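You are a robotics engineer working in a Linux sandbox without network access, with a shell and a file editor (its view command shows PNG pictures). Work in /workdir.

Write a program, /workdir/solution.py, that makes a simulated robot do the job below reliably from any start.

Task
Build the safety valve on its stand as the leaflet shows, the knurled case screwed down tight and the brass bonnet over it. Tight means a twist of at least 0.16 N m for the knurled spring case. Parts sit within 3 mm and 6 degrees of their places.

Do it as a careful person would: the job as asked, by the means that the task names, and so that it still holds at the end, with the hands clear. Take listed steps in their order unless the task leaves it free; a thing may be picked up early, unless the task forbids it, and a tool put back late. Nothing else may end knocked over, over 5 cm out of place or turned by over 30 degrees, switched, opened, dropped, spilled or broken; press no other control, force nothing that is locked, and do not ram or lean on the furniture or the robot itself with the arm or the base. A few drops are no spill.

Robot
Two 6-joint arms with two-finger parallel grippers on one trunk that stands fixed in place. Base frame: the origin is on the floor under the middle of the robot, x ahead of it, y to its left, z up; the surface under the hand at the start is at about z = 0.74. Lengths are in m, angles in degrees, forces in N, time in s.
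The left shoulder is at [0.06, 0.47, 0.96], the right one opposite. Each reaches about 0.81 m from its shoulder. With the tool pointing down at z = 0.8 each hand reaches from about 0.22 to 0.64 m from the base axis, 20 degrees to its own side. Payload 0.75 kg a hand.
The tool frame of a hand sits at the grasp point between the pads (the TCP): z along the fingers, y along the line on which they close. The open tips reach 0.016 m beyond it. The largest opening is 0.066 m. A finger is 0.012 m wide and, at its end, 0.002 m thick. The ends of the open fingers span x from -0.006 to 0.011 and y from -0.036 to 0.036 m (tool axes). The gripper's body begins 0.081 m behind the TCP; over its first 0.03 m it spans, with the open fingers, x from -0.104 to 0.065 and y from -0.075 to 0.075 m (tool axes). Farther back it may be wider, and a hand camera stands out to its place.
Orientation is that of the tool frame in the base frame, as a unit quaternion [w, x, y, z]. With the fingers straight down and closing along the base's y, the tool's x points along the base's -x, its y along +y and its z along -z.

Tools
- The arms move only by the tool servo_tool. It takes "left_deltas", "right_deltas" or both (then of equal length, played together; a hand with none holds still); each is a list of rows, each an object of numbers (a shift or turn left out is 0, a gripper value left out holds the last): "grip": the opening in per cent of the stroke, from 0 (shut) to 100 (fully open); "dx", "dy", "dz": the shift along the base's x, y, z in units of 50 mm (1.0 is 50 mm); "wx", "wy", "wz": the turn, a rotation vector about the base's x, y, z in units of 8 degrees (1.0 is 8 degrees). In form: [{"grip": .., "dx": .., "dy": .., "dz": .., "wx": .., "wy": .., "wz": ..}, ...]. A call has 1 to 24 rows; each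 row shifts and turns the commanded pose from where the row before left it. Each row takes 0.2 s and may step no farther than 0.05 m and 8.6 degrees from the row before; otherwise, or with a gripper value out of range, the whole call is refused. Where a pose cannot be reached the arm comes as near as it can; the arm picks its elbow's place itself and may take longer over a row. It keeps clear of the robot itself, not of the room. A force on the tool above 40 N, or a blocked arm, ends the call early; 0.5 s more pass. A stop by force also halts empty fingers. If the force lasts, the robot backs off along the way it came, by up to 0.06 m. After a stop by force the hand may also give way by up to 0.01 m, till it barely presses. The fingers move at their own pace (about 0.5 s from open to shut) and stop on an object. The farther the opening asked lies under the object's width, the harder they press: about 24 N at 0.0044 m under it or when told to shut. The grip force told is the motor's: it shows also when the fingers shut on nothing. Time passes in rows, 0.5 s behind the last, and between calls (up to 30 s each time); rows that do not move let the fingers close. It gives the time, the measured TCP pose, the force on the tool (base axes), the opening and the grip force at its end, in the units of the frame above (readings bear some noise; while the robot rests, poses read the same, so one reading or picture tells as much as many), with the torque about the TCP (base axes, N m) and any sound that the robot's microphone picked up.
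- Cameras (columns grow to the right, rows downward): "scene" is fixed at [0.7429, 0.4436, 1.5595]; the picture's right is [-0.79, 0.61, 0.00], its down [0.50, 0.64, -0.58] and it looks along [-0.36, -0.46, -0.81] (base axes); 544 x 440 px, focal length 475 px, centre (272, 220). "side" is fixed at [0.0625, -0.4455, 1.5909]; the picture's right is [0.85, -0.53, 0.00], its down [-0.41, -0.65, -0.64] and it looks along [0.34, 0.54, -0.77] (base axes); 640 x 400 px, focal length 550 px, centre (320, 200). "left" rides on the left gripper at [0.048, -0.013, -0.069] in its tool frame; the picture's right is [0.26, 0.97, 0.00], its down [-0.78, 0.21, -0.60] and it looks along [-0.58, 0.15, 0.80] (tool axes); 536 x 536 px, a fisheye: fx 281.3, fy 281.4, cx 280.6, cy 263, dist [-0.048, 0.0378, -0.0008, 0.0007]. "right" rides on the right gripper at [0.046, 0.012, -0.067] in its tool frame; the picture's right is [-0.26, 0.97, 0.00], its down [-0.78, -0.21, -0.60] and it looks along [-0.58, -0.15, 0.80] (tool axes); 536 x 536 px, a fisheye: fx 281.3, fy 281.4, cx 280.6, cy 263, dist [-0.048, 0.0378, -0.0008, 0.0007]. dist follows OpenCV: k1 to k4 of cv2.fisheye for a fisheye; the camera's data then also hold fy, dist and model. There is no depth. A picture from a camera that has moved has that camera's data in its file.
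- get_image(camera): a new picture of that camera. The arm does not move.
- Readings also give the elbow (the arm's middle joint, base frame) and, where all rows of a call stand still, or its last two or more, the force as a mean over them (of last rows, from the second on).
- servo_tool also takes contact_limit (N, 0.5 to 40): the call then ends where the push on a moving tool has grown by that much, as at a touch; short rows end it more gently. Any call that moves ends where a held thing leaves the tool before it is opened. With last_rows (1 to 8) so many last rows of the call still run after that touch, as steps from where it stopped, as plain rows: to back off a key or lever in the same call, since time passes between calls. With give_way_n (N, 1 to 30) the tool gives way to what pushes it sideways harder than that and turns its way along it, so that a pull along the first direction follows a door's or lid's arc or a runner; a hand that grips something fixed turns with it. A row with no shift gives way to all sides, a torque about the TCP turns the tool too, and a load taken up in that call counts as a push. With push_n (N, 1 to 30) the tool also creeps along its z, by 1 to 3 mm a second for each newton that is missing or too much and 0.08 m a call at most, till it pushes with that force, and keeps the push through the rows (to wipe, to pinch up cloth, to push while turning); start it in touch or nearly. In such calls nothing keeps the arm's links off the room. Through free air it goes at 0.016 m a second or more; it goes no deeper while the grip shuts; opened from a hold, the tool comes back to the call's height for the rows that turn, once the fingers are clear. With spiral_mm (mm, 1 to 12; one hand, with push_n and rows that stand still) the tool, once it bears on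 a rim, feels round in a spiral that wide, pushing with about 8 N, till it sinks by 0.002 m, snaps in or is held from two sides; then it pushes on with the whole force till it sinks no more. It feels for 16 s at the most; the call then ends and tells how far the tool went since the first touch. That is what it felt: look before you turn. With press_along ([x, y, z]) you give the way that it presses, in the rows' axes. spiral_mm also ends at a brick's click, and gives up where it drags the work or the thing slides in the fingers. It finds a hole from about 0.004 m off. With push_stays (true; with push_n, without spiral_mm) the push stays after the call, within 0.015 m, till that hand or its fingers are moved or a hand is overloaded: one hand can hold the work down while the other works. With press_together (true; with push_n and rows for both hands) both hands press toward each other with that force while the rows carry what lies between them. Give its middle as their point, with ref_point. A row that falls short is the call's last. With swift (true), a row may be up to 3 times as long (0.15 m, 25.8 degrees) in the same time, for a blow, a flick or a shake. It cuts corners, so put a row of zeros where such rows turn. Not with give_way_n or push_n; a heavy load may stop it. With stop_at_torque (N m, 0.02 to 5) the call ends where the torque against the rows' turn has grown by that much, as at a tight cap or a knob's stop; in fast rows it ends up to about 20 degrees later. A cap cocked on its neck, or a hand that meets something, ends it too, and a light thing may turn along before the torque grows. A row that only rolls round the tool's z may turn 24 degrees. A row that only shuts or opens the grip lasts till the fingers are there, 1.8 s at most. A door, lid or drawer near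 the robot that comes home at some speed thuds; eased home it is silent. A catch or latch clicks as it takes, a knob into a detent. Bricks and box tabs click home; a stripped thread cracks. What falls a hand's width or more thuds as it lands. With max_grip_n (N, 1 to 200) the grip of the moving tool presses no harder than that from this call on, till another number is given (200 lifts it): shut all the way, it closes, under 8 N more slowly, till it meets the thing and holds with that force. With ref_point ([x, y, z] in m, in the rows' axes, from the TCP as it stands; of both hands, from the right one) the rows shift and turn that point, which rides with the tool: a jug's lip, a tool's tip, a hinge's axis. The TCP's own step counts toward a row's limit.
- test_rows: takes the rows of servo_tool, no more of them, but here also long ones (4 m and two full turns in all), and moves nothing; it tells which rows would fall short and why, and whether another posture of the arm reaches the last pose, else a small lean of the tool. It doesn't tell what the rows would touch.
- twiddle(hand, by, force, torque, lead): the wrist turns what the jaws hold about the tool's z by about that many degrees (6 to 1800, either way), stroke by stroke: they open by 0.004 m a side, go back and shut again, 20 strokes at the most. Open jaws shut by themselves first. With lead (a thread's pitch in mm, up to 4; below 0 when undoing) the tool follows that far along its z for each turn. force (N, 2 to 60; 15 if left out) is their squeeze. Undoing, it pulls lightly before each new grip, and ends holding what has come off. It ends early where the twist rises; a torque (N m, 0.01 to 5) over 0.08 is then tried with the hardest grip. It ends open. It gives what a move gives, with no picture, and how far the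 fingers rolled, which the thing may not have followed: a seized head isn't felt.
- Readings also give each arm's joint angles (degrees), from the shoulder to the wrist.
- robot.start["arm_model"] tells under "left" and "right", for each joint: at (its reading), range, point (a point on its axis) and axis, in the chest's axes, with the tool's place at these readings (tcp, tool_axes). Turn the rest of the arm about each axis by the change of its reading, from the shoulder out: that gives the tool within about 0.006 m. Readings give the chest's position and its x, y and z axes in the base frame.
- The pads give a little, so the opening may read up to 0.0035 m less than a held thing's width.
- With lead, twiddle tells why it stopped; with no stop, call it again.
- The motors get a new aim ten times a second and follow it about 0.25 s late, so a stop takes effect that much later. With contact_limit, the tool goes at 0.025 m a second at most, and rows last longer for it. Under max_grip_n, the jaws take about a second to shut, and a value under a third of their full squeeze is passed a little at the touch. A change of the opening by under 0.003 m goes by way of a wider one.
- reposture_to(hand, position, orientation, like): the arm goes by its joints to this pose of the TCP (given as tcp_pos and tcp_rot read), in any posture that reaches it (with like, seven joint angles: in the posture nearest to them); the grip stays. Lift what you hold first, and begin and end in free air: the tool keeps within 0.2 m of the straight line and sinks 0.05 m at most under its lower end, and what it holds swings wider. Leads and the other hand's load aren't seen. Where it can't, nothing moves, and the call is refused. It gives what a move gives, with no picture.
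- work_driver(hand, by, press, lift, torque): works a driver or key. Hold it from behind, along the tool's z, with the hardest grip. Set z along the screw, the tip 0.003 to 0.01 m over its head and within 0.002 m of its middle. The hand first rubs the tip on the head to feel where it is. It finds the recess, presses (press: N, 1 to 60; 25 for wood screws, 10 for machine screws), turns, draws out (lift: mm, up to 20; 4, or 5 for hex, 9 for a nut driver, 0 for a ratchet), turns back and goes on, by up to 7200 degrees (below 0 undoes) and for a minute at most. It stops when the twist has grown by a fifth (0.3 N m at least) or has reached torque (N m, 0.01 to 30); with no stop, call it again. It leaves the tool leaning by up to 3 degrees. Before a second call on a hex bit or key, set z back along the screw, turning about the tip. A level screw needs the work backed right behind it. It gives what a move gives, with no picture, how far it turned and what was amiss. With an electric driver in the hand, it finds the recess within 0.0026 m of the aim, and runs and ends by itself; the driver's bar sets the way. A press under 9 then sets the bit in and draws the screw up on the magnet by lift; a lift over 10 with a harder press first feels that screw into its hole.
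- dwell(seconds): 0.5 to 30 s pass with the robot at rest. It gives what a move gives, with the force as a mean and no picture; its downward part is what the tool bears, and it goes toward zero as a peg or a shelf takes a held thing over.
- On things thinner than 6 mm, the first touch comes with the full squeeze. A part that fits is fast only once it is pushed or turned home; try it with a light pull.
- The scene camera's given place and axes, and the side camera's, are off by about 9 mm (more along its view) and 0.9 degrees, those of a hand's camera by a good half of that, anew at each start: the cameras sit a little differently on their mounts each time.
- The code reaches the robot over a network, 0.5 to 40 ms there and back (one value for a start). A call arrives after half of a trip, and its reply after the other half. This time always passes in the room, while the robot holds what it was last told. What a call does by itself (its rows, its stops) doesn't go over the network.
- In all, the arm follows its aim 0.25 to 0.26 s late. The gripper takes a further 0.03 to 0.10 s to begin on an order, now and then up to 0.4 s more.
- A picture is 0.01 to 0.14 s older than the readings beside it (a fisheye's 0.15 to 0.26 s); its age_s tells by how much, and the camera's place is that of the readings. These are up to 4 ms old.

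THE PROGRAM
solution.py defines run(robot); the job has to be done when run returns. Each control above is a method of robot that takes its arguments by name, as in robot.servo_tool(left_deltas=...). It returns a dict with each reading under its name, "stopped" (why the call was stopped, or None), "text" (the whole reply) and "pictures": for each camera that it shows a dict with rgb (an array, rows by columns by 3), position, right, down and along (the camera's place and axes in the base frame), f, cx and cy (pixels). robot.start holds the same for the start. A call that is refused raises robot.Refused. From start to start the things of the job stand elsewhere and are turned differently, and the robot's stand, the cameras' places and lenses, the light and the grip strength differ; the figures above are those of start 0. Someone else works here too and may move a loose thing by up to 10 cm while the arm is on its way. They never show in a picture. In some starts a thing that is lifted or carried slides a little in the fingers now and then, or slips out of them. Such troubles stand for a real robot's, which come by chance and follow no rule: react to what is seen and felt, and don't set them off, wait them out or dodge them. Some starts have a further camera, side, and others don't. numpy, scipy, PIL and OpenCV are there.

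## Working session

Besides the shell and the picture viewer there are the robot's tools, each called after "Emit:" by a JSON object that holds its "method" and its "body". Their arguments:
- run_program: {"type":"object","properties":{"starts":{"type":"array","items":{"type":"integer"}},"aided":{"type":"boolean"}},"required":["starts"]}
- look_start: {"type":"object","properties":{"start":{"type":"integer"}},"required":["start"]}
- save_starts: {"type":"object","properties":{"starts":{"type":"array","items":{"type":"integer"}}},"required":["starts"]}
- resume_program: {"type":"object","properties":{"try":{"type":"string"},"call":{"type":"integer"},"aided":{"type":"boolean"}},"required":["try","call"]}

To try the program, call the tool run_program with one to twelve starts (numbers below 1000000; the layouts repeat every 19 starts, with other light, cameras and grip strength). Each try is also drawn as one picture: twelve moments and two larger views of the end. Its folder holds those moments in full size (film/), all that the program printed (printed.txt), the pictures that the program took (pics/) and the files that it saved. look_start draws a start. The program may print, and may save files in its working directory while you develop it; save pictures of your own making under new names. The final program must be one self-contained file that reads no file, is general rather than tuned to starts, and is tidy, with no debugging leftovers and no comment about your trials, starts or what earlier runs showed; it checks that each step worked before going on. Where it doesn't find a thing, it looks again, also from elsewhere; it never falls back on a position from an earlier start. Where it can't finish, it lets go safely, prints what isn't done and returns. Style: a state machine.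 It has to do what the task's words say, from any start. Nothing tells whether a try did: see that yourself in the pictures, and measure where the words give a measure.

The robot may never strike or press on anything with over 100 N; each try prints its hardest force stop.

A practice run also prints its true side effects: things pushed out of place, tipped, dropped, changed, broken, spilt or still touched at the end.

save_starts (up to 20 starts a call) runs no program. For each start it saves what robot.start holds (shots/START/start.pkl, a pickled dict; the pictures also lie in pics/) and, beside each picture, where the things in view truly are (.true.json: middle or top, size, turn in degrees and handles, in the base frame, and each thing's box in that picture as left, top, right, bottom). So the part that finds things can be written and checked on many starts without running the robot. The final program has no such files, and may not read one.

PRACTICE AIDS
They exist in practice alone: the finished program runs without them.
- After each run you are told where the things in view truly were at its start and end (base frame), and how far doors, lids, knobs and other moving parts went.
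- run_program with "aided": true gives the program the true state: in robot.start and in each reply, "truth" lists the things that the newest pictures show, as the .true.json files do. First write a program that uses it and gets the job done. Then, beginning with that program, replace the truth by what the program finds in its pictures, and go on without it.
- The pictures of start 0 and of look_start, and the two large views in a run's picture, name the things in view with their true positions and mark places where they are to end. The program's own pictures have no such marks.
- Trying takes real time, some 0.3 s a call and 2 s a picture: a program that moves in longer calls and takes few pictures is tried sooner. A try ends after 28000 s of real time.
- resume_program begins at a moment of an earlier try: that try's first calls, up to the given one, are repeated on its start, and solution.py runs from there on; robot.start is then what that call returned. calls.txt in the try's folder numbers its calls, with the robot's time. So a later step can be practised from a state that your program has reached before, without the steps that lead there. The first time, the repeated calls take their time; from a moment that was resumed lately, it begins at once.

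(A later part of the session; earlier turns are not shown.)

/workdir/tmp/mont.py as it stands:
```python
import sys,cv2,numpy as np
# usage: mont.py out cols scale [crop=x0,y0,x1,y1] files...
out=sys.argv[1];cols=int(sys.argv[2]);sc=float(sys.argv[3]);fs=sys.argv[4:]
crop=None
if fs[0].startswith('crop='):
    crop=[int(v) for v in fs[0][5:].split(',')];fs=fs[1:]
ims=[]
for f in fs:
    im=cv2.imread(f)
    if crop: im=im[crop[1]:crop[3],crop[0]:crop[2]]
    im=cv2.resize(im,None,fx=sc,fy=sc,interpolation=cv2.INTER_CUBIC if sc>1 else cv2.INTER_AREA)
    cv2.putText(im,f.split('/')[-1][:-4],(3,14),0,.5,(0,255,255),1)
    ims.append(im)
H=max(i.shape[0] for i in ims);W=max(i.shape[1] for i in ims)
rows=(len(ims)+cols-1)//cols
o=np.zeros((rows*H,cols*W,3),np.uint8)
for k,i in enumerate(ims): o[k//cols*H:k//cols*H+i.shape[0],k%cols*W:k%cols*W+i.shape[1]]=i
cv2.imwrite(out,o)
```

View /workdir/tmp/a.png

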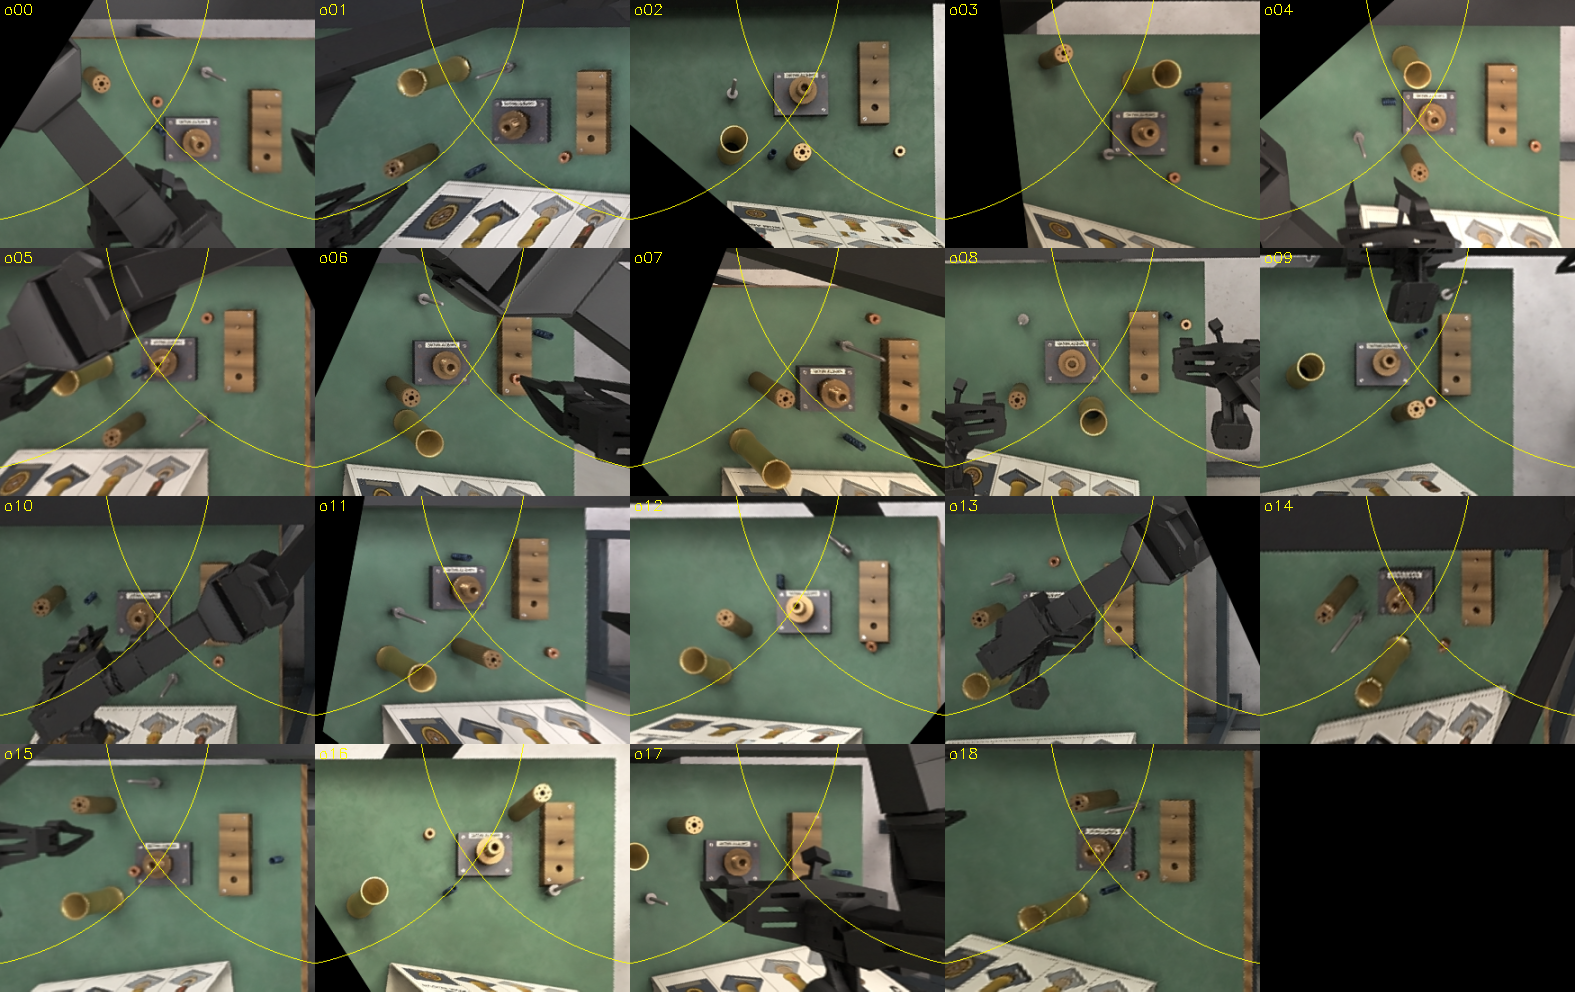

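```bash
mkdir -p /workdir/dev; cd /workdir; cat > dev/base0.py <<'E'
import numpy as np, time, pickle
from scipy.spatial.transform import Rotation as Rot
np.set_printoptions(precision=3,suppress=True,linewidth=170)
def R_of(q): return Rot.from_quat([q[1],q[2],q[3],q[0]]).as_matrix()
def Rz(a): c,s=np.cos(a),np.sin(a); return np.array([[c,-s,0],[s,c,0],[0,0,1.]])
def Ry(a): c,s=np.cos(a),np.sin(a); return np.array([[c,0,s],[0,1.,0],[-s,0,c]])
def Rx(a): c,s=np.cos(a),np.sin(a); return np.array([[1.,0,0],[0,c,-s],[0,s,c]])
DOWN=np.diag([-1.,1,-1])
SH={'left':np.array([.06,.47,.96]),'right':np.array([.06,-.47,.96])}
SG={'left':np.array([-1,1,1,-1,1,-1.]),'right':np.ones(6)}
UP=np.array([.05955,0,.3]);FORE=.3;HAND=.1997
def fk(h,q,full=False):
    R1=Rz(q[0])@Ry(q[1]);e=SH[h]+R1@UP
    R2=R1@Ry(q[2]);w=e+R2[:,2]*FORE
    R=R2@Rz(q[3])@Ry(q[4])@Rz(q[5])
    p=w+R[:,2]*HAND
    return (p,R,e) if full else (p,R)
def ik(h,p,R):
    w=p-R[:,2]*HAND-SH[h];q0=np.arctan2(w[1],w[0]);r=np.hypot(w[0],w[1]);d=np.hypot(r,w[2]);L=np.hypot(UP[0],UP[2]);k=np.arctan2(UP[0],UP[2])
    b=np.arccos(np.clip((d*d-L*L-FORE**2)/(2*L*FORE),-1,1))
    q1=np.arctan2(r,w[2])-np.arctan2(FORE*np.sin(b),L+FORE*np.cos(b))-k;q2=b+k
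    M=(Rz(q0)@Ry(q1+q2)).T@R
    return np.array([q0,q1,q2,np.arctan2(M[1,2],M[0,2]),np.arccos(np.clip(M[2,2],-1,1)),np.arctan2(M[2,1],-M[2,0])])
def qread(h,r):
    q0=np.radians(np.array(r[h+'_joint angles'])[[0,1,3,4,5,6]])*SG[h]
    P=np.array(r[h+'_tcp_pos']);RR=R_of(r[h+'_tcp_rot']);E=np.array(r[h+'_elbow'])
    def f(q):
        p,R,e=fk(h,q,True)
        return np.r_[(p-P)/1e-4,(e-E)/1e-4,Rot.from_matrix(R@RR.T).as_rotvec()/1e-3,(q-q0)/6e-4]
    J=np.array([(f(q0+1e-5*e)-f(q0))/1e-5 for e in np.eye(6)]).T
    return q0-np.linalg.lstsq(J,f(q0),rcond=None)[0]
class Arm:
    def __init__(s,robot,h):
        s.robot=robot;s.h=h;s.r=robot.start
        s.q=qread(h,s.r);s.cp,s.cR=fk(h,s.q)
    def rows(s,poses,grip=None,**kw):
        rows=[]
        for p,R in poses:
            d=(p-s.cp)/.05;w=Rot.from_matrix(R@s.cR.T).as_rotvec(degrees=True)/8
            row=dict(dx=d[0],dy=d[1],dz=d[2],wx=w[0],wy=w[1],wz=w[2])
            if grip is not None: row['grip']=grip
            rows.append(row);s.cp,s.cR=p,R
        for i in range(0,len(rows),24):
            s.r=s.robot.servo_tool(**{s.h+'_deltas':rows[i:i+24]},**kw)
        s.q=qread(s.h,s.r);return s.r
    def goto(s,p,R,extra=0,**kw):
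        p=np.array(p,float);w=Rot.from_matrix(R@s.cR.T).as_rotvec()
        n=int(max(1,np.ceil(np.linalg.norm(p-s.cp)/.025),np.ceil(np.linalg.norm(w)/.12)))
        return s.rows([(s.cp+(p-s.cp)*t,Rot.from_rotvec(w*t).as_matrix()@s.cR) for t in list(np.arange(1,n+1)/n)+[1]*extra],**kw)
    def gq(s,q,extra=0,**kw): return s.goto(*fk(s.h,q),extra=extra,**kw)
    def lag(s): return np.degrees(ik(s.h,s.cp,s.cR)-s.q)
E
cat dev/base0.py - > solution.py <<'E'
def run(robot):
    for h in ['left','right']:
        a=Arm(robot,h)
        print(np.degrees(a.q),a.r[h+'_joint angles'])
        p=np.array([.38,.1 if h=='left' else -.15,.9])
        a.goto(p,DOWN);print('arr',a.lag())
        q0=ik(h,p,DOWN)
        for x in list(np.arange(0,2.01,.25))+list(np.arange(1.75,-2.01,-.25))+list(np.arange(-1.75,.01,.25)):
            a.gq(q0+np.radians(x))
            print(x,np.degrees(a.q-q0),a.r[h+'_wrist_force'],a.r[h+'_moment'])
        for i in range(3):
            a.r=robot.dwell(seconds=2);a.q=qread(h,a.r);print('dw',np.degrees(a.q-q0))
        for sg in (1,-1):
            a.gq(q0+sg*np.radians(3));a.gq(q0);print('big',sg,np.degrees(a.q-q0))
            a.rows([fk(h,q0+sg*np.radians(2.0*(-.75)**k)) for k in range(14) for _ in range(1)]+[fk(h,q0)]);print('dither',np.degrees(a.q-q0))
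        a.goto(p+[-.05,.2 if h=='left' else -.2,.1],DOWN)
E
```

```text
(no output)
```

Emit:
{"method": "run_program", "body": {"starts": [0,1]}}

```text
start 0: the program crashed; ended at 36 s after 40 calls; force stops 0; side effects: none; picture: runs/004_start0/film.png
truly, at the start (base frame, m): valve spindle middle [0.304, 0.101, 0.776], turned 124.0 degrees; valve spring middle [0.43, -0.001, 0.755], turned 18.0 degrees; spring collar middle [0.372, -0.002, 0.744], turned -132.0 degrees; brass bonnet middle [0.536, -0.124, 0.778], turned -58.0 degrees; knurled spring case middle [0.316, -0.146, 0.77], turned 35.0 degrees
truly, at the end (base frame, m): valve spindle middle [0.304, 0.101, 0.776], turned 124.0 degrees; valve spring middle [0.43, -0.001, 0.755], turned 18.0 degrees; spring collar middle [0.372, -0.002, 0.744], turned -132.0 degrees; brass bonnet middle [0.536, -0.124, 0.778], turned -58.0 degrees; knurled spring case middle [0.316, -0.146, 0.77], turned 35.0 degrees; safety valve leaflet middle [0.816, 0.033, 0.873], turned -95.0 degrees
 -0.521 -0.437  0.218] [0.2, 0.1, -1.9] [0.0, 0.02, -0.02]
-0.5 [-0.006  0.446  0.361 -0.583 -0.617 -0.086] [0.4, 0.4, -1.8] [-0.02, -0.02, -0.06]
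-0.75 [-0.154  0.212  0.141 -0.9   -0.935 -0.246] [1.2, 0.0, -1.5] [0.05, -0.02, -0.08]
-1.0 [-0.514 -0.062  0.063 -1.096 -1.148 -0.546] [0.5, -0.1, -2.2] [0.05, 0.03, -0.1]
-1.25 [-0.911  0.062 -0.741 -1.08  -1.039 -0.875] [0.6, 0.6, -1.8] [0.03, -0.07, -0.1]
-1.5 [-0.851 -0.485 -0.638 -1.819 -1.587 -1.11 ] [0.8, -0.7, -1.2] [0.02, 0.07, -0.02]
-1.75 [-1.395 -0.76  -0.552 -1.642 -2.108 -1.489] [0.7, -0.4, -1.6] [0.03, 0.01, -0.07]
-2.0 [-1.574 -0.881 -1.174 -1.818 -2.16  -1.641] [-1.9, 0.2, -1.5] [0.01, -0.01, -0.04]
-1.75 [-1.564 -0.978 -1.249 -2.025 -2.227 -1.653] [0.6, -2.1, -1.7] [-0.02, -0.01, 0.01]
-1.5 [-1.549 -0.979 -1.241 -1.819 -1.736 -1.667] [0.5, -1.8, 0.7] [-0.06, -0.03, 0.0]
-1.25 [-1.529 -0.985 -1.128 -1.608 -1.414 -1.679] [-0.7, -0.3, 0.1] [-0.04, -0.03, 0.06]
-1.0 [-1.226 -0.947 -0.981 -1.079 -1.381 -1.389] [1.8, -0.3, 0.3] [-0.06, 0.01, -0.01]
-0.75 [-1.09  -0.915 -0.64  -0.797 -1.137 -1.197] [0.8, -1.2, 0.1] [-0.04, -0.04, 0.05]
-0.5 [-0.549 -0.71  -0.484 -1.034 -0.838 -0.74 ] [0.4, -1.1, 1.0] [-0.03, 0.0, 0.07]
-0.25 [-0.642 -0.977  0.178 -0.365 -0.695 -0.714] [0.9, 0.0, 0.8] [0.02, 0.02, 0.03]
0.0 [-0.412 -0.592  0.193 -0.119 -0.387 -0.569] [0.1, -1.0, 0.8] [-0.04, 0.01, 0.01]
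dw [-0.374 -0.572  0.284 -0.118 -0.414 -0.559]
dw [-0.359 -0.543  0.328 -0.103 -0.395 -0.586]
dw [-0.335 -0.532  0.416 -0.083 -0.439 -0.581]
big 1 [ 0.415  1.205  0.502 -0.117  0.307  0.653]
Traceback (most recent call last):
  File "solution.py", line 66, in run
    a.rows([fk(h,q0+sg*np.radians(2.0*(-.75)**k)) for k in range(14) for _ in range(1)]+[fk(h,q0)]);print('dither',np.degrees(a.q-q0))
    ~~~~~~^^^^^^^^^^^^^^^^^^^^^^^^^^^^^^^^^^^^^^^^^^^^^^^^^^^^^^^^^^^^^^^^^^^^^^^^^^^^^^^^^^^^^^^^^
  File "solution.py", line 44, in rows
    s.r=s.robot.servo_tool(**{s.h+'_deltas':rows[i:i+24]},**kw)
        ~~~~~~~~~~~~~~~~~~^^^^^^^^^^^^^^^^^^^^^^^^^^^^^^^^^^^^^
Refused: row 2 steps farther than a row can; nothing moved

start 1: the program crashed; ended at 36 s after 40 calls; force stops 0; side effects: none; picture: runs/004_start1/film.png
truly, at the start (base frame, m): valve spindle middle [0.285, 0.102, 0.776], turned 5.0 degrees; valve spring middle [0.508, 0.036, 0.755], turned 53.0 degrees; spring collar middle [0.485, 0.221, 0.744], turned 4.0 degrees; brass bonnet middle [0.292, -0.021, 0.778], turned -102.0 degrees; knurled spring case middle [0.475, -0.08, 0.77], turned -65.0 degrees; safety valve leaflet middle [0.648, 0.167, 0.873], turned -95.0 degrees
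truly, at the end (base frame, m): valve spindle middle [0.285, 0.102, 0.776], turned 5.0 degrees; valve spring middle [0.508, 0.036, 0.755], turned 53.0 degrees; spring collar middle [0.485, 0.221, 0.744], turned 4.0 degrees; brass bonnet middle [0.292, -0.021, 0.778], turned -102.0 degrees; knurled spring case middle [0.475, -0.08, 0.77], turned -65.0 degrees; safety valve leaflet middle [0.648, 0.167, 0.873], turned -95.0 degrees
-0.381 -0.136] [1.7, -0.7, -1.0] [0.03, -0.04, -0.06]
-0.5 [-0.519  0.285  0.621 -0.251 -0.765 -0.439] [0.9, -0.8, -0.8] [0.04, 0.05, -0.04]
-0.75 [-0.821  0.059  0.497 -0.347 -1.039 -0.671] [-0.1, -1.1, -0.9] [-0.02, 0.07, -0.01]
-1.0 [-0.867  0.035 -0.156 -0.585 -0.936 -1.08 ] [-0.6, -0.1, -1.3] [0.0, -0.05, -0.03]
-1.25 [-1.218 -0.167 -0.365 -0.791 -1.115 -1.2  ] [-0.1, 0.4, -1.6] [0.01, -0.03, -0.06]
-1.5 [-1.439 -0.438 -0.62  -1.145 -1.587 -1.273] [0.6, 0.0, -0.9] [0.06, 0.0, -0.03]
-1.75 [-1.761 -0.406 -1.194 -1.357 -1.483 -1.979] [-0.6, 0.5, -2.1] [-0.01, -0.06, -0.07]
-2.0 [-1.94  -0.743 -1.239 -1.659 -1.758 -1.972] [0.6, -0.5, -1.9] [0.07, 0.01, -0.05]
-1.75 [-1.945 -0.796 -1.263 -1.768 -2.019 -1.964] [1.4, -0.5, -0.6] [-0.02, 0.01, 0.0]
-1.5 [-1.941 -0.791 -1.235 -1.298 -1.688 -1.972] [1.4, -2.2, 0.1] [-0.05, 0.02, 0.0]
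-1.25 [-1.554 -0.983 -1.035 -1.116 -1.528 -1.725] [0.4, -0.3, 0.5] [-0.03, 0.03, 0.02]
-1.0 [-1.531 -0.991 -0.801 -0.686 -1.142 -1.618] [-0.5, -0.7, -0.2] [-0.01, 0.0, 0.01]
-0.75 [-1.214 -0.851 -0.69  -0.347 -0.963 -1.486] [0.3, -0.4, -0.8] [-0.04, 0.01, -0.01]
-0.5 [-0.769 -0.856 -0.229 -0.52  -1.102 -1.133] [0.9, -0.3, 1.3] [0.01, 0.02, 0.04]
-0.25 [-0.567 -0.736 -0.103 -0.159 -0.808 -0.576] [1.0, -0.6, 0.2] [-0.04, -0.05, 0.02]
0.0 [-0.429 -0.288 -0.161  0.058 -0.135 -0.483] [-0.5, -0.7, 0.1] [-0.04, -0.05, 0.04]
dw [-0.425 -0.263 -0.067  0.08  -0.148 -0.484]
dw [-0.412 -0.258  0.018  0.069 -0.17  -0.48 ]
dw [-0.398 -0.244  0.059  0.081 -0.176 -0.477]
big 1 [-0.157  0.634  1.618  0.406 -0.264  0.122]
Traceback (most recent call last):
  File "solution.py", line 66, in run
    a.rows([fk(h,q0+sg*np.radians(2.0*(-.75)**k)) for k in range(14) for _ in range(1)]+[fk(h,q0)]);print('dither',np.degrees(a.q-q0))
    ~~~~~~^^^^^^^^^^^^^^^^^^^^^^^^^^^^^^^^^^^^^^^^^^^^^^^^^^^^^^^^^^^^^^^^^^^^^^^^^^^^^^^^^^^^^^^^^
  File "solution.py", line 44, in rows
    s.r=s.robot.servo_tool(**{s.h+'_deltas':rows[i:i+24]},**kw)
        ~~~~~~~~~~~~~~~~~~^^^^^^^^^^^^^^^^^^^^^^^^^^^^^^^^^^^^^
Refused: row 2 steps farther than a row can; nothing moved
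```

```bash
cd /workdir; head -32 runs/004_start0/printed.txt | cut -c1-110; echo; head -24 runs/004_start1/printed.txt | cut -c1-110
```

```text
[-52.388  19.001  76.516   0.035  85.737 -52.043] [52.3, 19.2, 0.0, 76.3, 0.1, 85.9, 52.0]
arr [ 0.208  0.536 -0.737  0.047 -0.088  0.019]
0.0 [-0.197 -0.53   0.722  0.056 -0.024 -0.024] [-0.8, 1.8, 0.9] [0.03, 0.06, 0.02]
0.25 [ 0.004 -0.383  0.631 -0.004 -0.336  0.108] [-0.8, -0.2, 0.5] [-0.01, 0.04, 0.03]
0.5 [0.067 0.112 0.535 0.557 0.093 0.183] [0.4, -0.7, 0.1] [-0.03, -0.03, 0.0]
0.75 [0.712 0.029 1.314 0.327 0.047 0.77 ] [0.1, 0.2, 1.6] [0.01, 0.0, 0.04]
1.0 [0.613 0.356 1.435 0.874 0.692 0.803] [-0.4, 0.9, 0.6] [-0.05, -0.02, 0.01]
1.25 [1.132 0.557 1.61  0.75  0.794 1.17 ] [-0.7, -0.8, 0.6] [-0.03, 0.02, 0.04]
1.5 [1.285 0.787 1.877 1.025 1.036 1.187] [1.4, -0.3, 0.8] [0.0, 0.0, 0.06]
1.75 [1.579 1.111 2.079 1.402 1.462 1.558] [-1.0, 0.2, -0.3] [-0.07, -0.01, 0.02]
2.0 [1.862 1.367 2.248 1.483 1.664 1.772] [-0.5, -0.2, 0.8] [0.01, 0.0, 0.05]
1.75 [1.847 1.4   2.273 1.374 1.821 1.777] [-0.6, 1.2, 0.2] [0.0, 0.03, 0.02]
1.5 [1.834 1.404 2.245 1.366 1.559 1.773] [-1.5, 1.3, -0.5] [0.03, 0.01, -0.02]
1.25 [1.844 1.405 2.195 1.25  1.31  1.755] [-0.9, 1.4, -0.4] [0.04, 0.02, -0.03]
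1.0 [1.419 1.421 1.69  1.024 0.946 1.486] [-0.3, 0.5, -1.2] [0.0, -0.02, -0.04]
0.75 [1.148 1.401 1.186 0.953 1.13  1.202] [-0.8, 1.8, -1.5] [0.0, -0.03, -0.07]
0.5 [1.122 1.636 0.88  0.502 0.705 1.127] [-0.4, 0.1, -1.7] [0.02, -0.02, -0.04]
0.25 [0.8   1.194 0.997 0.106 0.02  0.928] [1.4, -1.4, -1.4] [0.08, -0.03, -0.03]
0.0 [ 0.597  0.879  1.008 -0.297 -0.087  0.419] [0.3, 0.7, -2.4] [0.03, -0.02, -0.09]
-0.25 [ 0.441  0.68   0.743 -0.521 -0.437  0.218] [0.2, 0.1, -1.9] [0.0, 0.02, -0.02]
-0.5 [-0.006  0.446  0.361 -0.583 -0.617 -0.086] [0.4, 0.4, -1.8] [-0.02, -0.02, -0.06]
-0.75 [-0.154  0.212  0.141 -0.9   -0.935 -0.246] [1.2, 0.0, -1.5] [0.05, -0.02, -0.08]
-1.0 [-0.514 -0.062  0.063 -1.096 -1.148 -0.546] [0.5, -0.1, -2.2] [0.05, 0.03, -0.1]
-1.25 [-0.911  0.062 -0.741 -1.08  -1.039 -0.875] [0.6, 0.6, -1.8] [0.03, -0.07, -0.1]
-1.5 [-0.851 -0.485 -0.638 -1.819 -1.587 -1.11 ] [0.8, -0.7, -1.2] [0.02, 0.07, -0.02]
-1.75 [-1.395 -0.76  -0.552 -1.642 -2.108 -1.489] [0.7, -0.4, -1.6] [0.03, 0.01, -0.07]
-2.0 [-1.574 -0.881 -1.174 -1.818 -2.16  -1.641] [-1.9, 0.2, -1.5] [0.01, -0.01, -0.04]
-1.75 [-1.564 -0.978 -1.249 -2.025 -2.227 -1.653] [0.6, -2.1, -1.7] [-0.02, -0.01, 0.01]
-1.5 [-1.549 -0.979 -1.241 -1.819 -1.736 -1.667] [0.5, -1.8, 0.7] [-0.06, -0.03, 0.0]
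-1.25 [-1.529 -0.985 -1.128 -1.608 -1.414 -1.679] [-0.7, -0.3, 0.1] [-0.04, -0.03, 0.06]
-1.0 [-1.226 -0.947 -0.981 -1.079 -1.381 -1.389] [1.8, -0.3, 0.3] [-0.06, 0.01, -0.01]
-0.75 [-1.09  -0.915 -0.64  -0.797 -1.137 -1.197] [0.8, -1.2, 0.1] [-0.04, -0.04, 0.05]

[-41.869  12.413  80.376  -0.072  88.384 -41.61 ] [41.9, 12.5, 0.0, 80.3, 0.1, 88.5, 41.6]
arr [-0.075  0.785 -1.53  -0.06   0.269 -0.078]
0.0 [ 0.076 -0.761  1.528  0.042 -0.373  0.08 ] [-3.1, 2.8, -0.4] [0.08, -0.01, 0.0]
0.25 [-0.045 -0.426  1.37   0.189 -0.309  0.036] [-1.7, 1.1, 0.1] [-0.04, 0.02, 0.01]
0.5 [ 0.016 -0.287  1.491  0.527 -0.201  0.055] [-1.5, 0.8, 0.8] [-0.02, -0.01, 0.01]
0.75 [0.221 0.05  1.384 0.905 0.262 0.151] [-0.5, -0.6, 0.9] [-0.04, -0.02, 0.0]
1.0 [0.875 0.254 1.553 0.805 0.392 0.566] [0.6, -0.2, 1.2] [-0.01, -0.01, 0.04]
1.25 [0.835 0.257 2.214 1.307 0.304 0.781] [0.9, -0.6, 0.3] [0.01, 0.01, 0.01]
1.5 [1.219 0.739 2.136 1.433 0.924 1.033] [0.1, -0.8, 1.5] [0.02, 0.05, 0.03]
1.75 [1.29  0.742 2.675 1.88  0.777 1.428] [1.2, -0.9, 1.0] [-0.03, 0.01, 0.07]
2.0 [1.724 1.393 2.574 1.946 1.314 1.592] [0.2, -0.3, 1.4] [0.01, 0.03, 0.04]
1.75 [1.736 1.419 2.629 1.969 1.514 1.625] [-1.1, 1.2, 0.5] [0.0, -0.01, -0.01]
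1.5 [1.745 1.25  2.724 1.674 1.281 1.575] [-1.8, 2.1, 0.2] [0.03, 0.01, -0.07]
1.25 [1.39  1.13  2.43  1.416 1.134 1.402] [-1.2, 1.1, 0.2] [0.03, 0.04, -0.01]
1.0 [1.135 0.968 2.321 1.325 0.677 1.256] [-1.8, 2.0, -1.3] [-0.01, -0.04, -0.03]
0.75 [0.789 1.304 1.815 1.045 0.627 0.877] [-1.7, 0.9, -0.7] [0.04, -0.03, -0.02]
0.5 [0.555 1.186 1.329 0.89  0.499 0.637] [-0.3, 1.1, -1.2] [0.05, 0.05, -0.08]
0.25 [ 0.46   1.185  1.068  0.382 -0.004  0.55 ] [1.0, -1.1, -0.3] [0.06, -0.01, -0.01]
0.0 [0.231 1.194 0.627 0.216 0.268 0.313] [-0.9, 0.8, -1.7] [0.01, -0.03, -0.01]
-0.25 [-0.006  0.472  0.696 -0.127 -0.381 -0.136] [1.7, -0.7, -1.0] [0.03, -0.04, -0.06]
-0.5 [-0.519  0.285  0.621 -0.251 -0.765 -0.439] [0.9, -0.8, -0.8] [0.04, 0.05, -0.04]
-0.75 [-0.821  0.059  0.497 -0.347 -1.039 -0.671] [-0.1, -1.1, -0.9] [-0.02, 0.07, -0.01]
-1.0 [-0.867  0.035 -0.156 -0.585 -0.936 -1.08 ] [-0.6, -0.1, -1.3] [0.0, -0.05, -0.03]
-1.25 [-1.218 -0.167 -0.365 -0.791 -1.115 -1.2  ] [-0.1, 0.4, -1.6] [0.01, -0.03, -0.06]
```

```bash
cd /workdir; cat dev/base0.py - > solution.py <<'E'
def run(robot):
    h='left'
    a=Arm(robot,h)
    p=np.array([.38,.1,.9])
    a.goto(p,DOWN)
    q0=ik(h,p,DOWN)
    S=np.array([1,1,-1,1,1,1])
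    x=0
    def ramp(x0,x1,n,extra=0):
        a.rows([fk(h,q0+S*np.radians(x0+(x1-x0)*t)) for t in list(np.arange(1,n+1)/n)+[1]*extra])
        print(round(x1,2),np.round(a.lag(),2),np.round(1000*(np.array(a.r[h+'_tcp_pos'])-a.cp),1),a.r['t'])
    ramp(0,2,8);x=2
    for st,n in [(.25,1),(.25,6),(.05,1),(.05,4)]:
        print('step',st,n)
        for i in range(9):
            ramp(x,x+st,n);x+=st
    print('still')
    for i in range(5): ramp(x,x,1)
    for j in (0,1,2):
        print('single',j)
        q0=ik(h,a.cp,a.cR);S=np.eye(6)[j]*(-1 if j==2 else 1)*(-1);x=0
        for i in range(10):
            ramp(x,x+.3,2);x+=.3
E
```

```text
(no output)
```

Emit:
{"method": "run_program", "body": {"starts": [0], "aided": true}}

```text
start 0: the program ran to its end; ended at 77 s after 73 calls; force stops 0; side effects: none; picture: runs/005_start0/film.png
truly, at the start (base frame, m): valve spindle middle [0.304, 0.101, 0.776], turned 124.0 degrees; valve spring middle [0.43, -0.001, 0.755], turned 18.0 degrees; spring collar middle [0.372, -0.002, 0.744], turned -132.0 degrees; brass bonnet middle [0.536, -0.124, 0.778], turned -58.0 degrees; knurled spring case middle [0.316, -0.146, 0.77], turned 35.0 degrees
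truly, at the end (base frame, m): valve spindle middle [0.304, 0.101, 0.776], turned 124.0 degrees; valve spring middle [0.43, -0.001, 0.755], turned 18.0 degrees; spring collar middle [0.372, -0.002, 0.744], turned -132.0 degrees; brass bonnet middle [0.536, -0.124, 0.778], turned -58.0 degrees; knurled spring case middle [0.316, -0.146, 0.77], turned 35.0 degrees; safety valve leaflet middle [0.816, 0.033, 0.873], turned -95.0 degrees
3  0.04 -0.2 ] [-5.   1.6  1.4] 41.0
7.3 [ 0.12  0.96 -1.19  0.47 -0.05 -0.16] [-5.1  1.2  2.3] 42.4
7.35 [ 0.08  0.99 -1.17  0.51 -0.02 -0.18] [-4.8  1.3  2.6] 43.7
7.4 [ 0.18  0.63 -0.94  0.06 -0.33 -0.12] [-4.7  2.4  1.6] 45.1
still
7.4 [ 0.17  0.62 -0.92  0.08 -0.28 -0.12] [-4.4  2.2  1.5] 45.9
7.4 [ 0.17  0.62 -0.91  0.06 -0.27 -0.12] [-4.3  2.2  1.6] 46.6
7.4 [ 0.17  0.62 -0.89  0.06 -0.25 -0.12] [-4.2  2.1  1.6] 47.4
7.4 [ 0.17  0.59 -0.87  0.06 -0.24 -0.12] [-4.1  2.   1.3] 48.1
7.4 [ 0.17  0.58 -0.86  0.06 -0.24 -0.12] [-4.   2.   1.3] 48.9
single 0
0.3 [-0.13  0.57 -0.85  0.05 -0.17 -0.12] [-2.2  3.8  1.3] 49.8
0.6 [-0.5   0.6  -0.86  0.16 -0.15 -0.14] [-0.6  5.7  1.3] 50.7
0.9 [-0.48  0.4  -0.62  0.11 -0.22 -0.12] [-0.1  5.5  1.4] 51.7
1.2 [-0.47  0.51 -0.74  0.12 -0.07 -0.13] [0.1 5.3 1.2] 52.6
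1.5 [-0.48  0.45 -0.65  0.16 -0.29 -0.11] [-0.5  5.4  1.4] 53.5
1.8 [-0.47  0.35 -0.55  0.09 -0.46 -0.09] [-0.4  6.   1.5] 54.5
2.1 [-0.56  0.63 -0.83  0.2  -0.25 -0.14] [-0.1  6.   1.4] 55.4
2.4 [-0.54  0.57 -0.75  0.17 -0.22 -0.11] [0.1 5.7 1.4] 56.4
2.7 [-0.44  0.64 -0.81  0.19 -0.23 -0.16] [-0.6  5.   1.4] 57.3
3.0 [-0.43  0.32 -0.48  0.17 -0.31 -0.1 ] [-0.3  4.8  1.2] 58.2
single 1
0.3 [-0.44  0.01 -0.4   0.15 -0.74 -0.14] [-1.2  6.  -0.8] 59.2
0.6 [-0.43 -0.29 -0.37  0.13 -0.71 -0.14] [-1.3  6.1 -3.3] 60.1
0.9 [-0.42 -0.56 -0.34  0.26 -0.25 -0.14] [-0.8  4.7 -5.6] 61.1
1.2 [-0.41 -0.85 -0.34  0.17 -0.52 -0.13] [-1.6  5.7 -8. ] 62.0
1.5 [-0.37 -0.78 -0.64  0.16 -0.46 -0.13] [-2.2  6.1 -9.7] 63.0
1.8 [-0.37 -0.83 -0.61  0.28 -0.35 -0.21] [ -2.1   5.5 -10.1] 63.9
2.1 [-0.48 -0.58 -0.72  0.3  -0.13 -0.27] [-1.3  5.2 -9.2] 64.8
2.4 [-0.32 -0.62 -0.46  0.2  -0.03 -0.2 ] [-0.9  4.2 -7. ] 65.8
2.7 [-0.32 -0.91 -0.45  0.19 -0.55 -0.21] [-2.4  5.7 -9.1] 66.7
3.0 [-0.38 -0.57 -0.63  0.4  -0.3  -0.34] [-2.1  4.8 -7.9] 67.8
single 2
0.3 [-0.37 -0.41 -0.46  0.34  0.01 -0.33] [-0.5  3.2 -6.2] 68.7
0.6 [-0.37 -0.36 -0.38  0.3  -0.06 -0.36] [-0.3  3.3 -5.3] 69.6
0.9 [-0.38 -0.36 -0.27  0.34 -0.38 -0.34] [-0.8  3.6 -4.6] 70.6
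1.2 [-0.37 -0.35 -0.45  0.3   0.02 -0.34] [-0.5  3.3 -5.4] 71.5
1.5 [-0.36 -0.34 -0.24  0.24 -0.51 -0.35] [-1.   3.9 -4. ] 72.5
1.8 [-0.35 -0.35 -0.15  0.27 -0.25 -0.37] [-0.1  2.9 -3.9] 73.4
2.1 [-0.37 -0.34 -0.26  0.33 -0.3  -0.34] [-0.8  3.4 -4.2] 74.3
2.4 [-0.37 -0.33 -0.53  0.31  0.11 -0.36] [-0.6  3.4 -5.5] 75.3
2.7 [-0.36 -0.32 -0.2   0.33 -0.31 -0.33] [-0.6  3.1 -3.7] 76.2
3.0 [-0.34 -0.31 -0.29  0.31 -0.26 -0.35] [-0.8  3.1 -4. ] 77.2
```

```bash
cd /workdir; cat $(ls -d runs/*/ | tail -1)/printed.txt | head -60
```

```text
2 [ 0.29  0.42 -0.89  0.24  0.51  0.56] [-4.  -0.8 -0.9] 3.8
step 0.25 1
2.25 [ 0.15  0.13 -0.68  0.43  0.23  0.  ] [-4.2  0.4 -1.1] 4.5
2.5 [ 0.54  0.18 -0.65 -0.2   0.05  0.25] [-4.1  0.  -1.4] 5.3
2.75 [ 0.23  0.26 -0.69  0.37  0.31  0.21] [-4.1 -0.5 -0.5] 6.0
3.0 [ 0.43  0.51 -1.06  0.28  0.42  0.32] [-5.3 -0.2 -0.5] 6.8
3.25 [ 0.28  0.38 -0.95  0.25  0.22  0.38] [-5.3  0.2 -0.8] 7.5
3.5 [ 0.32  0.75 -1.25  0.44  0.53  0.46] [-5.5 -0.6 -0. ] 8.2
3.75 [ 0.29  0.62 -1.18  0.52  0.43  0.46] [-5.4 -0.1 -0.6] 9.0
4.0 [ 0.43  0.73 -1.17  0.21  0.22  0.12] [-5.5 -0.1 -0. ] 9.7
4.25 [ 0.15  0.65 -1.01  0.62  0.36 -0.  ] [-4.9 -0.4  1. ] 10.5
step 0.25 6
4.5 [ 0.2   0.56 -0.98  0.32  0.25  0.16] [-4.5  0.3  0.1] 12.2
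4.75 [ 0.18  0.4  -0.84  0.42  0.13  0.12] [-4.4  0.2 -0.4] 13.9
5.0 [ 0.08  0.44 -0.75  0.34  0.06 -0.03] [-3.2  0.8 -0.1] 15.9
5.25 [ 0.22  0.53 -0.78  0.39  0.14  0.1 ] [-4.1 -0.4  0.6] 17.6
5.5 [ 0.02  0.59 -0.84  0.62 -0.05 -0.14] [-4.2  1.   1.1] 19.4
5.75 [ 0.12  0.69 -1.01  0.42 -0.13 -0.  ] [-4.9  1.4  0.9] 21.1
6.0 [ 0.05  1.12 -1.48  0.74  0.36 -0.03] [-5.2  0.6  1.4] 22.9
6.25 [ 0.05  0.99 -1.41  0.55  0.11  0.18] [-5.6  1.5  1.2] 24.6
6.5 [ 0.08  0.81 -1.05  0.62 -0.19  0.08] [-5.2  1.3  1.7] 26.3
step 0.05 1
6.55 [ 0.16  0.73 -1.08  0.5  -0.12  0.07] [-5.1  1.3  1. ] 27.1
6.6 [ 0.2   0.78 -1.11  0.55 -0.06  0.04] [-5.3  0.9  1.2] 27.8
6.65 [ 0.26  0.83 -1.14  0.09  0.12 -0.03] [-4.3  1.3  1.6] 28.6
6.7 [ 0.28  0.87 -1.18  0.12 -0.06  0.01] [-4.9  1.7  1.7] 29.3
6.75 [ 0.32  0.91 -1.23  0.16 -0.    0.06] [-5.2  1.2  1.8] 30.0
6.8 [ 0.27  0.97 -1.26  0.18  0.06  0.01] [-4.8  1.5  2.1] 30.8
6.85 [ 0.32  1.01 -1.3   0.23  0.11  0.06] [-5.1  1.   2.3] 31.5
6.9 [ 0.05  0.97 -1.26  0.53  0.18 -0.14] [-4.7  1.1  2. ] 32.2
6.95 [ 0.13  0.81 -1.3   0.54  0.07 -0.08] [-5.7  1.3  0.6] 33.0
step 0.05 4
7.0 [-0.06  0.99 -1.45  0.81  0.25 -0.18] [-5.4  1.   0.6] 34.3
7.05 [ 0.12  0.73 -1.21  0.51  0.15 -0.15] [-4.8  1.3  0.5] 35.7
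7.1 [ 0.11  0.76 -1.21  0.54  0.19 -0.19] [-4.7  1.3  0.6] 37.0
7.15 [ 0.14  0.81 -1.24  0.18 -0.11 -0.15] [-4.7  2.7  1.1] 38.4
7.2 [ 0.05  0.87 -1.26  0.39 -0.04 -0.15] [-4.9  2.1  1.3] 39.7
7.25 [ 0.09  0.91 -1.29  0.43  0.04 -0.2 ] [-5.   1.6  1.4] 41.0
7.3 [ 0.12  0.96 -1.19  0.47 -0.05 -0.16] [-5.1  1.2  2.3] 42.4
7.35 [ 0.08  0.99 -1.17  0.51 -0.02 -0.18] [-4.8  1.3  2.6] 43.7
7.4 [ 0.18  0.63 -0.94  0.06 -0.33 -0.12] [-4.7  2.4  1.6] 45.1
still
7.4 [ 0.17  0.62 -0.92  0.08 -0.28 -0.12] [-4.4  2.2  1.5] 45.9
7.4 [ 0.17  0.62 -0.91  0.06 -0.27 -0.12] [-4.3  2.2  1.6] 46.6
7.4 [ 0.17  0.62 -0.89  0.06 -0.25 -0.12] [-4.2  2.1  1.6] 47.4
7.4 [ 0.17  0.59 -0.87  0.06 -0.24 -0.12] [-4.1  2.   1.3] 48.1
7.4 [ 0.17  0.58 -0.86  0.06 -0.24 -0.12] [-4.   2.   1.3] 48.9
single 0
0.3 [-0.13  0.57 -0.85  0.05 -0.17 -0.12] [-2.2  3.8  1.3] 49.8
0.6 [-0.5   0.6  -0.86  0.16 -0.15 -0.14] [-0.6  5.7  1.3] 50.7
0.9 [-0.48  0.4  -0.62  0.11 -0.22 -0.12] [-0.1  5.5  1.4] 51.7
1.2 [-0.47  0.51 -0.74  0.12 -0.07 -0.13] [0.1 5.3 1.2] 52.6
1.5 [-0.48  0.45 -0.65  0.16 -0.29 -0.11] [-0.5  5.4  1.4] 53.5
1.8 [-0.47  0.35 -0.55  0.09 -0.46 -0.09] [-0.4  6.   1.5] 54.5
2.1 [-0.56  0.63 -0.83  0.2  -0.25 -0.14] [-0.1  6.   1.4] 55.4
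2.4 [-0.54  0.57 -0.75  0.17 -0.22 -0.11] [0.1 5.7 1.4] 56.4
2.7 [-0.44  0.64 -0.81  0.19 -0.23 -0.16] [-0.6  5.   1.4] 57.3
3.0 [-0.43  0.32 -0.48  0.17 -0.31 -0.1 ] [-0.3  4.8  1.2] 58.2
single 1
0.3 [-0.44  0.01 -0.4   0.15 -0.74 -0.14] [-1.2  6.  -0.8] 59.2
```

```bash
cd /workdir; python3 - <<'E'
s=open('dev/base0.py').read()
s=s.replace("(e-E)/1e-4,","")
open('dev/base0.py','w').write(s)
E
cat dev/base0.py - > solution.py <<'E'
def run(robot):
    h='left'
    a=Arm(robot,h)
    p=np.array([.38,.1,.9])
    a.goto(p,DOWN)
    q0=ik(h,p,DOWN)
    L=[]
    def go(q,n=1):
        qa=ik(h,a.cp,a.cR)
        a.rows([fk(h,qa+(q-qa)*t) for t in np.arange(1,n+1)/n])
        L.append(np.r_[np.degrees(q-q0),np.degrees(a.q-q0),np.array(a.r[h+'_joint angles'])[[0,1,3,4,5,6]]*SG[h]-np.degrees(q0),np.degrees(ik(h,np.array(a.r[h+'_tcp_pos']),R_of(a.r[h+'_tcp_rot']))-q0)])
    S=np.array([1,1,-1,1,1,1])
    for x in list(np.arange(0,2.5,.05))+list(np.arange(2.5,-.01,-.05)):
        go(q0+S*np.radians(x))
    for j in range(6):
        for x in list(np.arange(0,2.0,.1)):
            q=ik(h,a.cp,a.cR);q[j]=q0[j]+S[j]*np.radians(x)
            go(q)
    np.save('L.npy',L)
E
cat > dev/plot.py <<'E'
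import cv2,numpy as np
def plot(series,W=800,H=250,title='',xs=None):
    im=np.full((H,W,3),255,np.uint8)
    lo=min(np.nanmin(s) for s in series);hi=max(np.nanmax(s) for s in series)+1e-9
    cols=[(0,0,0),(0,0,255),(0,160,0),(255,0,0),(200,0,200),(0,160,200)]
    for s,c in zip(series,cols):
        x=np.arange(len(s)) if xs is None else np.array(xs)
        pts=np.stack([10+(W-20)*(x-x.min())/max(1e-9,np.ptp(x)),H-10-(H-20)*(np.array(s)-lo)/(hi-lo)],1).astype(np.int32)
        cv2.polylines(im,[pts],False,c,1,cv2.LINE_AA)
    cv2.putText(im,f'{title} {lo:.3g}..{hi:.3g}',(10,15),0,.5,(0,0,0),1)
    return im
E
```

```text
(no output)
```

Emit:
{"method": "run_program", "body": {"starts": [0], "aided": true}}

```text
start 0: the program ran to its end; ended at 166 s after 222 calls; force stops 0; side effects: none; picture: runs/006_start0/film.png
truly, at the start (base frame, m): valve spindle middle [0.304, 0.101, 0.776], turned 124.0 degrees; valve spring middle [0.43, -0.001, 0.755], turned 18.0 degrees; spring collar middle [0.372, -0.002, 0.744], turned -132.0 degrees; brass bonnet middle [0.536, -0.124, 0.778], turned -58.0 degrees; knurled spring case middle [0.316, -0.146, 0.77], turned 35.0 degrees
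truly, at the end (base frame, m): valve spindle middle [0.304, 0.101, 0.776], turned 124.0 degrees; valve spring middle [0.43, -0.001, 0.755], turned 18.0 degrees; spring collar middle [0.372, -0.002, 0.744], turned -132.0 degrees; brass bonnet middle [0.536, -0.124, 0.778], turned -58.0 degrees; knurled spring case middle [0.316, -0.146, 0.77], turned 35.0 degrees; safety valve leaflet middle [0.816, 0.033, 0.873], turned -95.0 degrees
```

```bash
cd /workdir; python3 - <<'E'
import sys,glob;sys.path.insert(0,'dev')
from plot import *
L=np.load(sorted(glob.glob('runs/*/L.npy'))[-1])
ims=[plot([L[:,j],L[:,6+j],L[:,12+j]],title=str(j),H=300) for j in range(6)]
cv2.imwrite('tmp/a.png',np.vstack([np.hstack(ims[i:i+2]) for i in (0,2,4)]))
E
```

```text
(no output)
```

View /workdir/tmp/a.png

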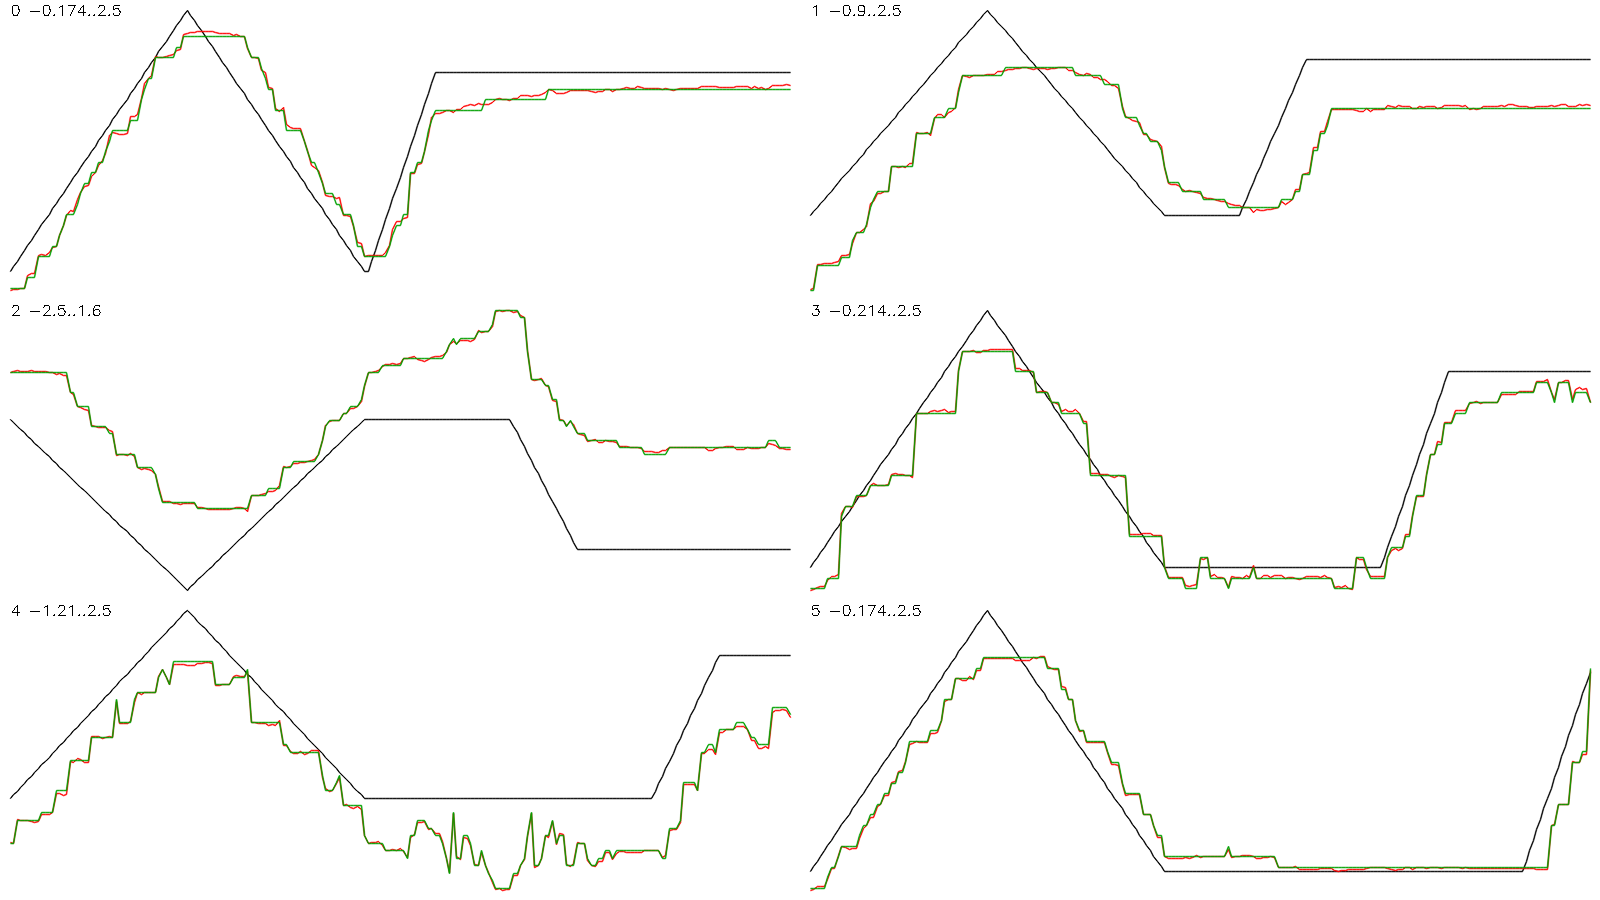

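```bash
cd /workdir; df -h . | tail -1; cat dev/base0.py - > solution.py <<'E'
def pose(h,x,y,z,yaw=0,pitch=0):
    az=np.arctan2(y-SH[h][1],x-SH[h][0])
    return np.array([x,y,z]),Rz(az+np.radians(yaw))@Ry(-np.radians(pitch))@DOWN
def run(robot):
    log=[]
    arms={h:Arm(robot,h) for h in SH}
    def park(h):
        s=1 if h=='left' else -1
        arms[h].goto(*pose(h,.33,.33*s,1.0))
    def pic(a):
        a.r=robot.dwell(seconds=.5)
        r=robot.get_image(camera=a.h)
        log.append(dict(h=a.h,r={k:v for k,v in a.r.items() if k not in('pictures','text')},pic=r['pictures'][a.h],truth=r.get('truth')))
    for h in SH: park(h)
    for h in SH:
        a=arms[h];s=1 if h=='left' else -1
        for x,y,z,yaw,pitch in [(.36,.05,.95,30,0),(.40,.05,.90,0,0),(.38,.03,.86,45,0),(.34,.0,.88,80,0),(.42,.1,.87,-30,0),(.42,.0,.88,0,20),(.44,-.03,.86,20,30),(.32,.03,.86,45,10),(.38,.04,.85,20,0),(.3,.12,.9,45,0),(.44,.15,.9,-20,0),(.38,.03,.92,45,0)]:
            a.goto(*pose(h,x,y*s,z,yaw*s,pitch));pic(a)
        a.goto(*pose(h,.42,-.3 if h=='right' else .2,.86,0,0))
        for g in (100,75,50,25,0):
            a.rows([(a.cp,a.cR)],grip=g);pic(a)
        a.rows([(a.cp,a.cR)],grip=100)
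        park(h)
    pickle.dump(log,open('log.pkl','wb'))
E
python3 tmp/mont.py tmp/a.png 2 3 crop=60,0,340,300 runs/003_start0/pics/030_left.png runs/003_start0/pics/032_left.png
```

```text
/dev/vda        252G  1.5G   80G   2% /
```

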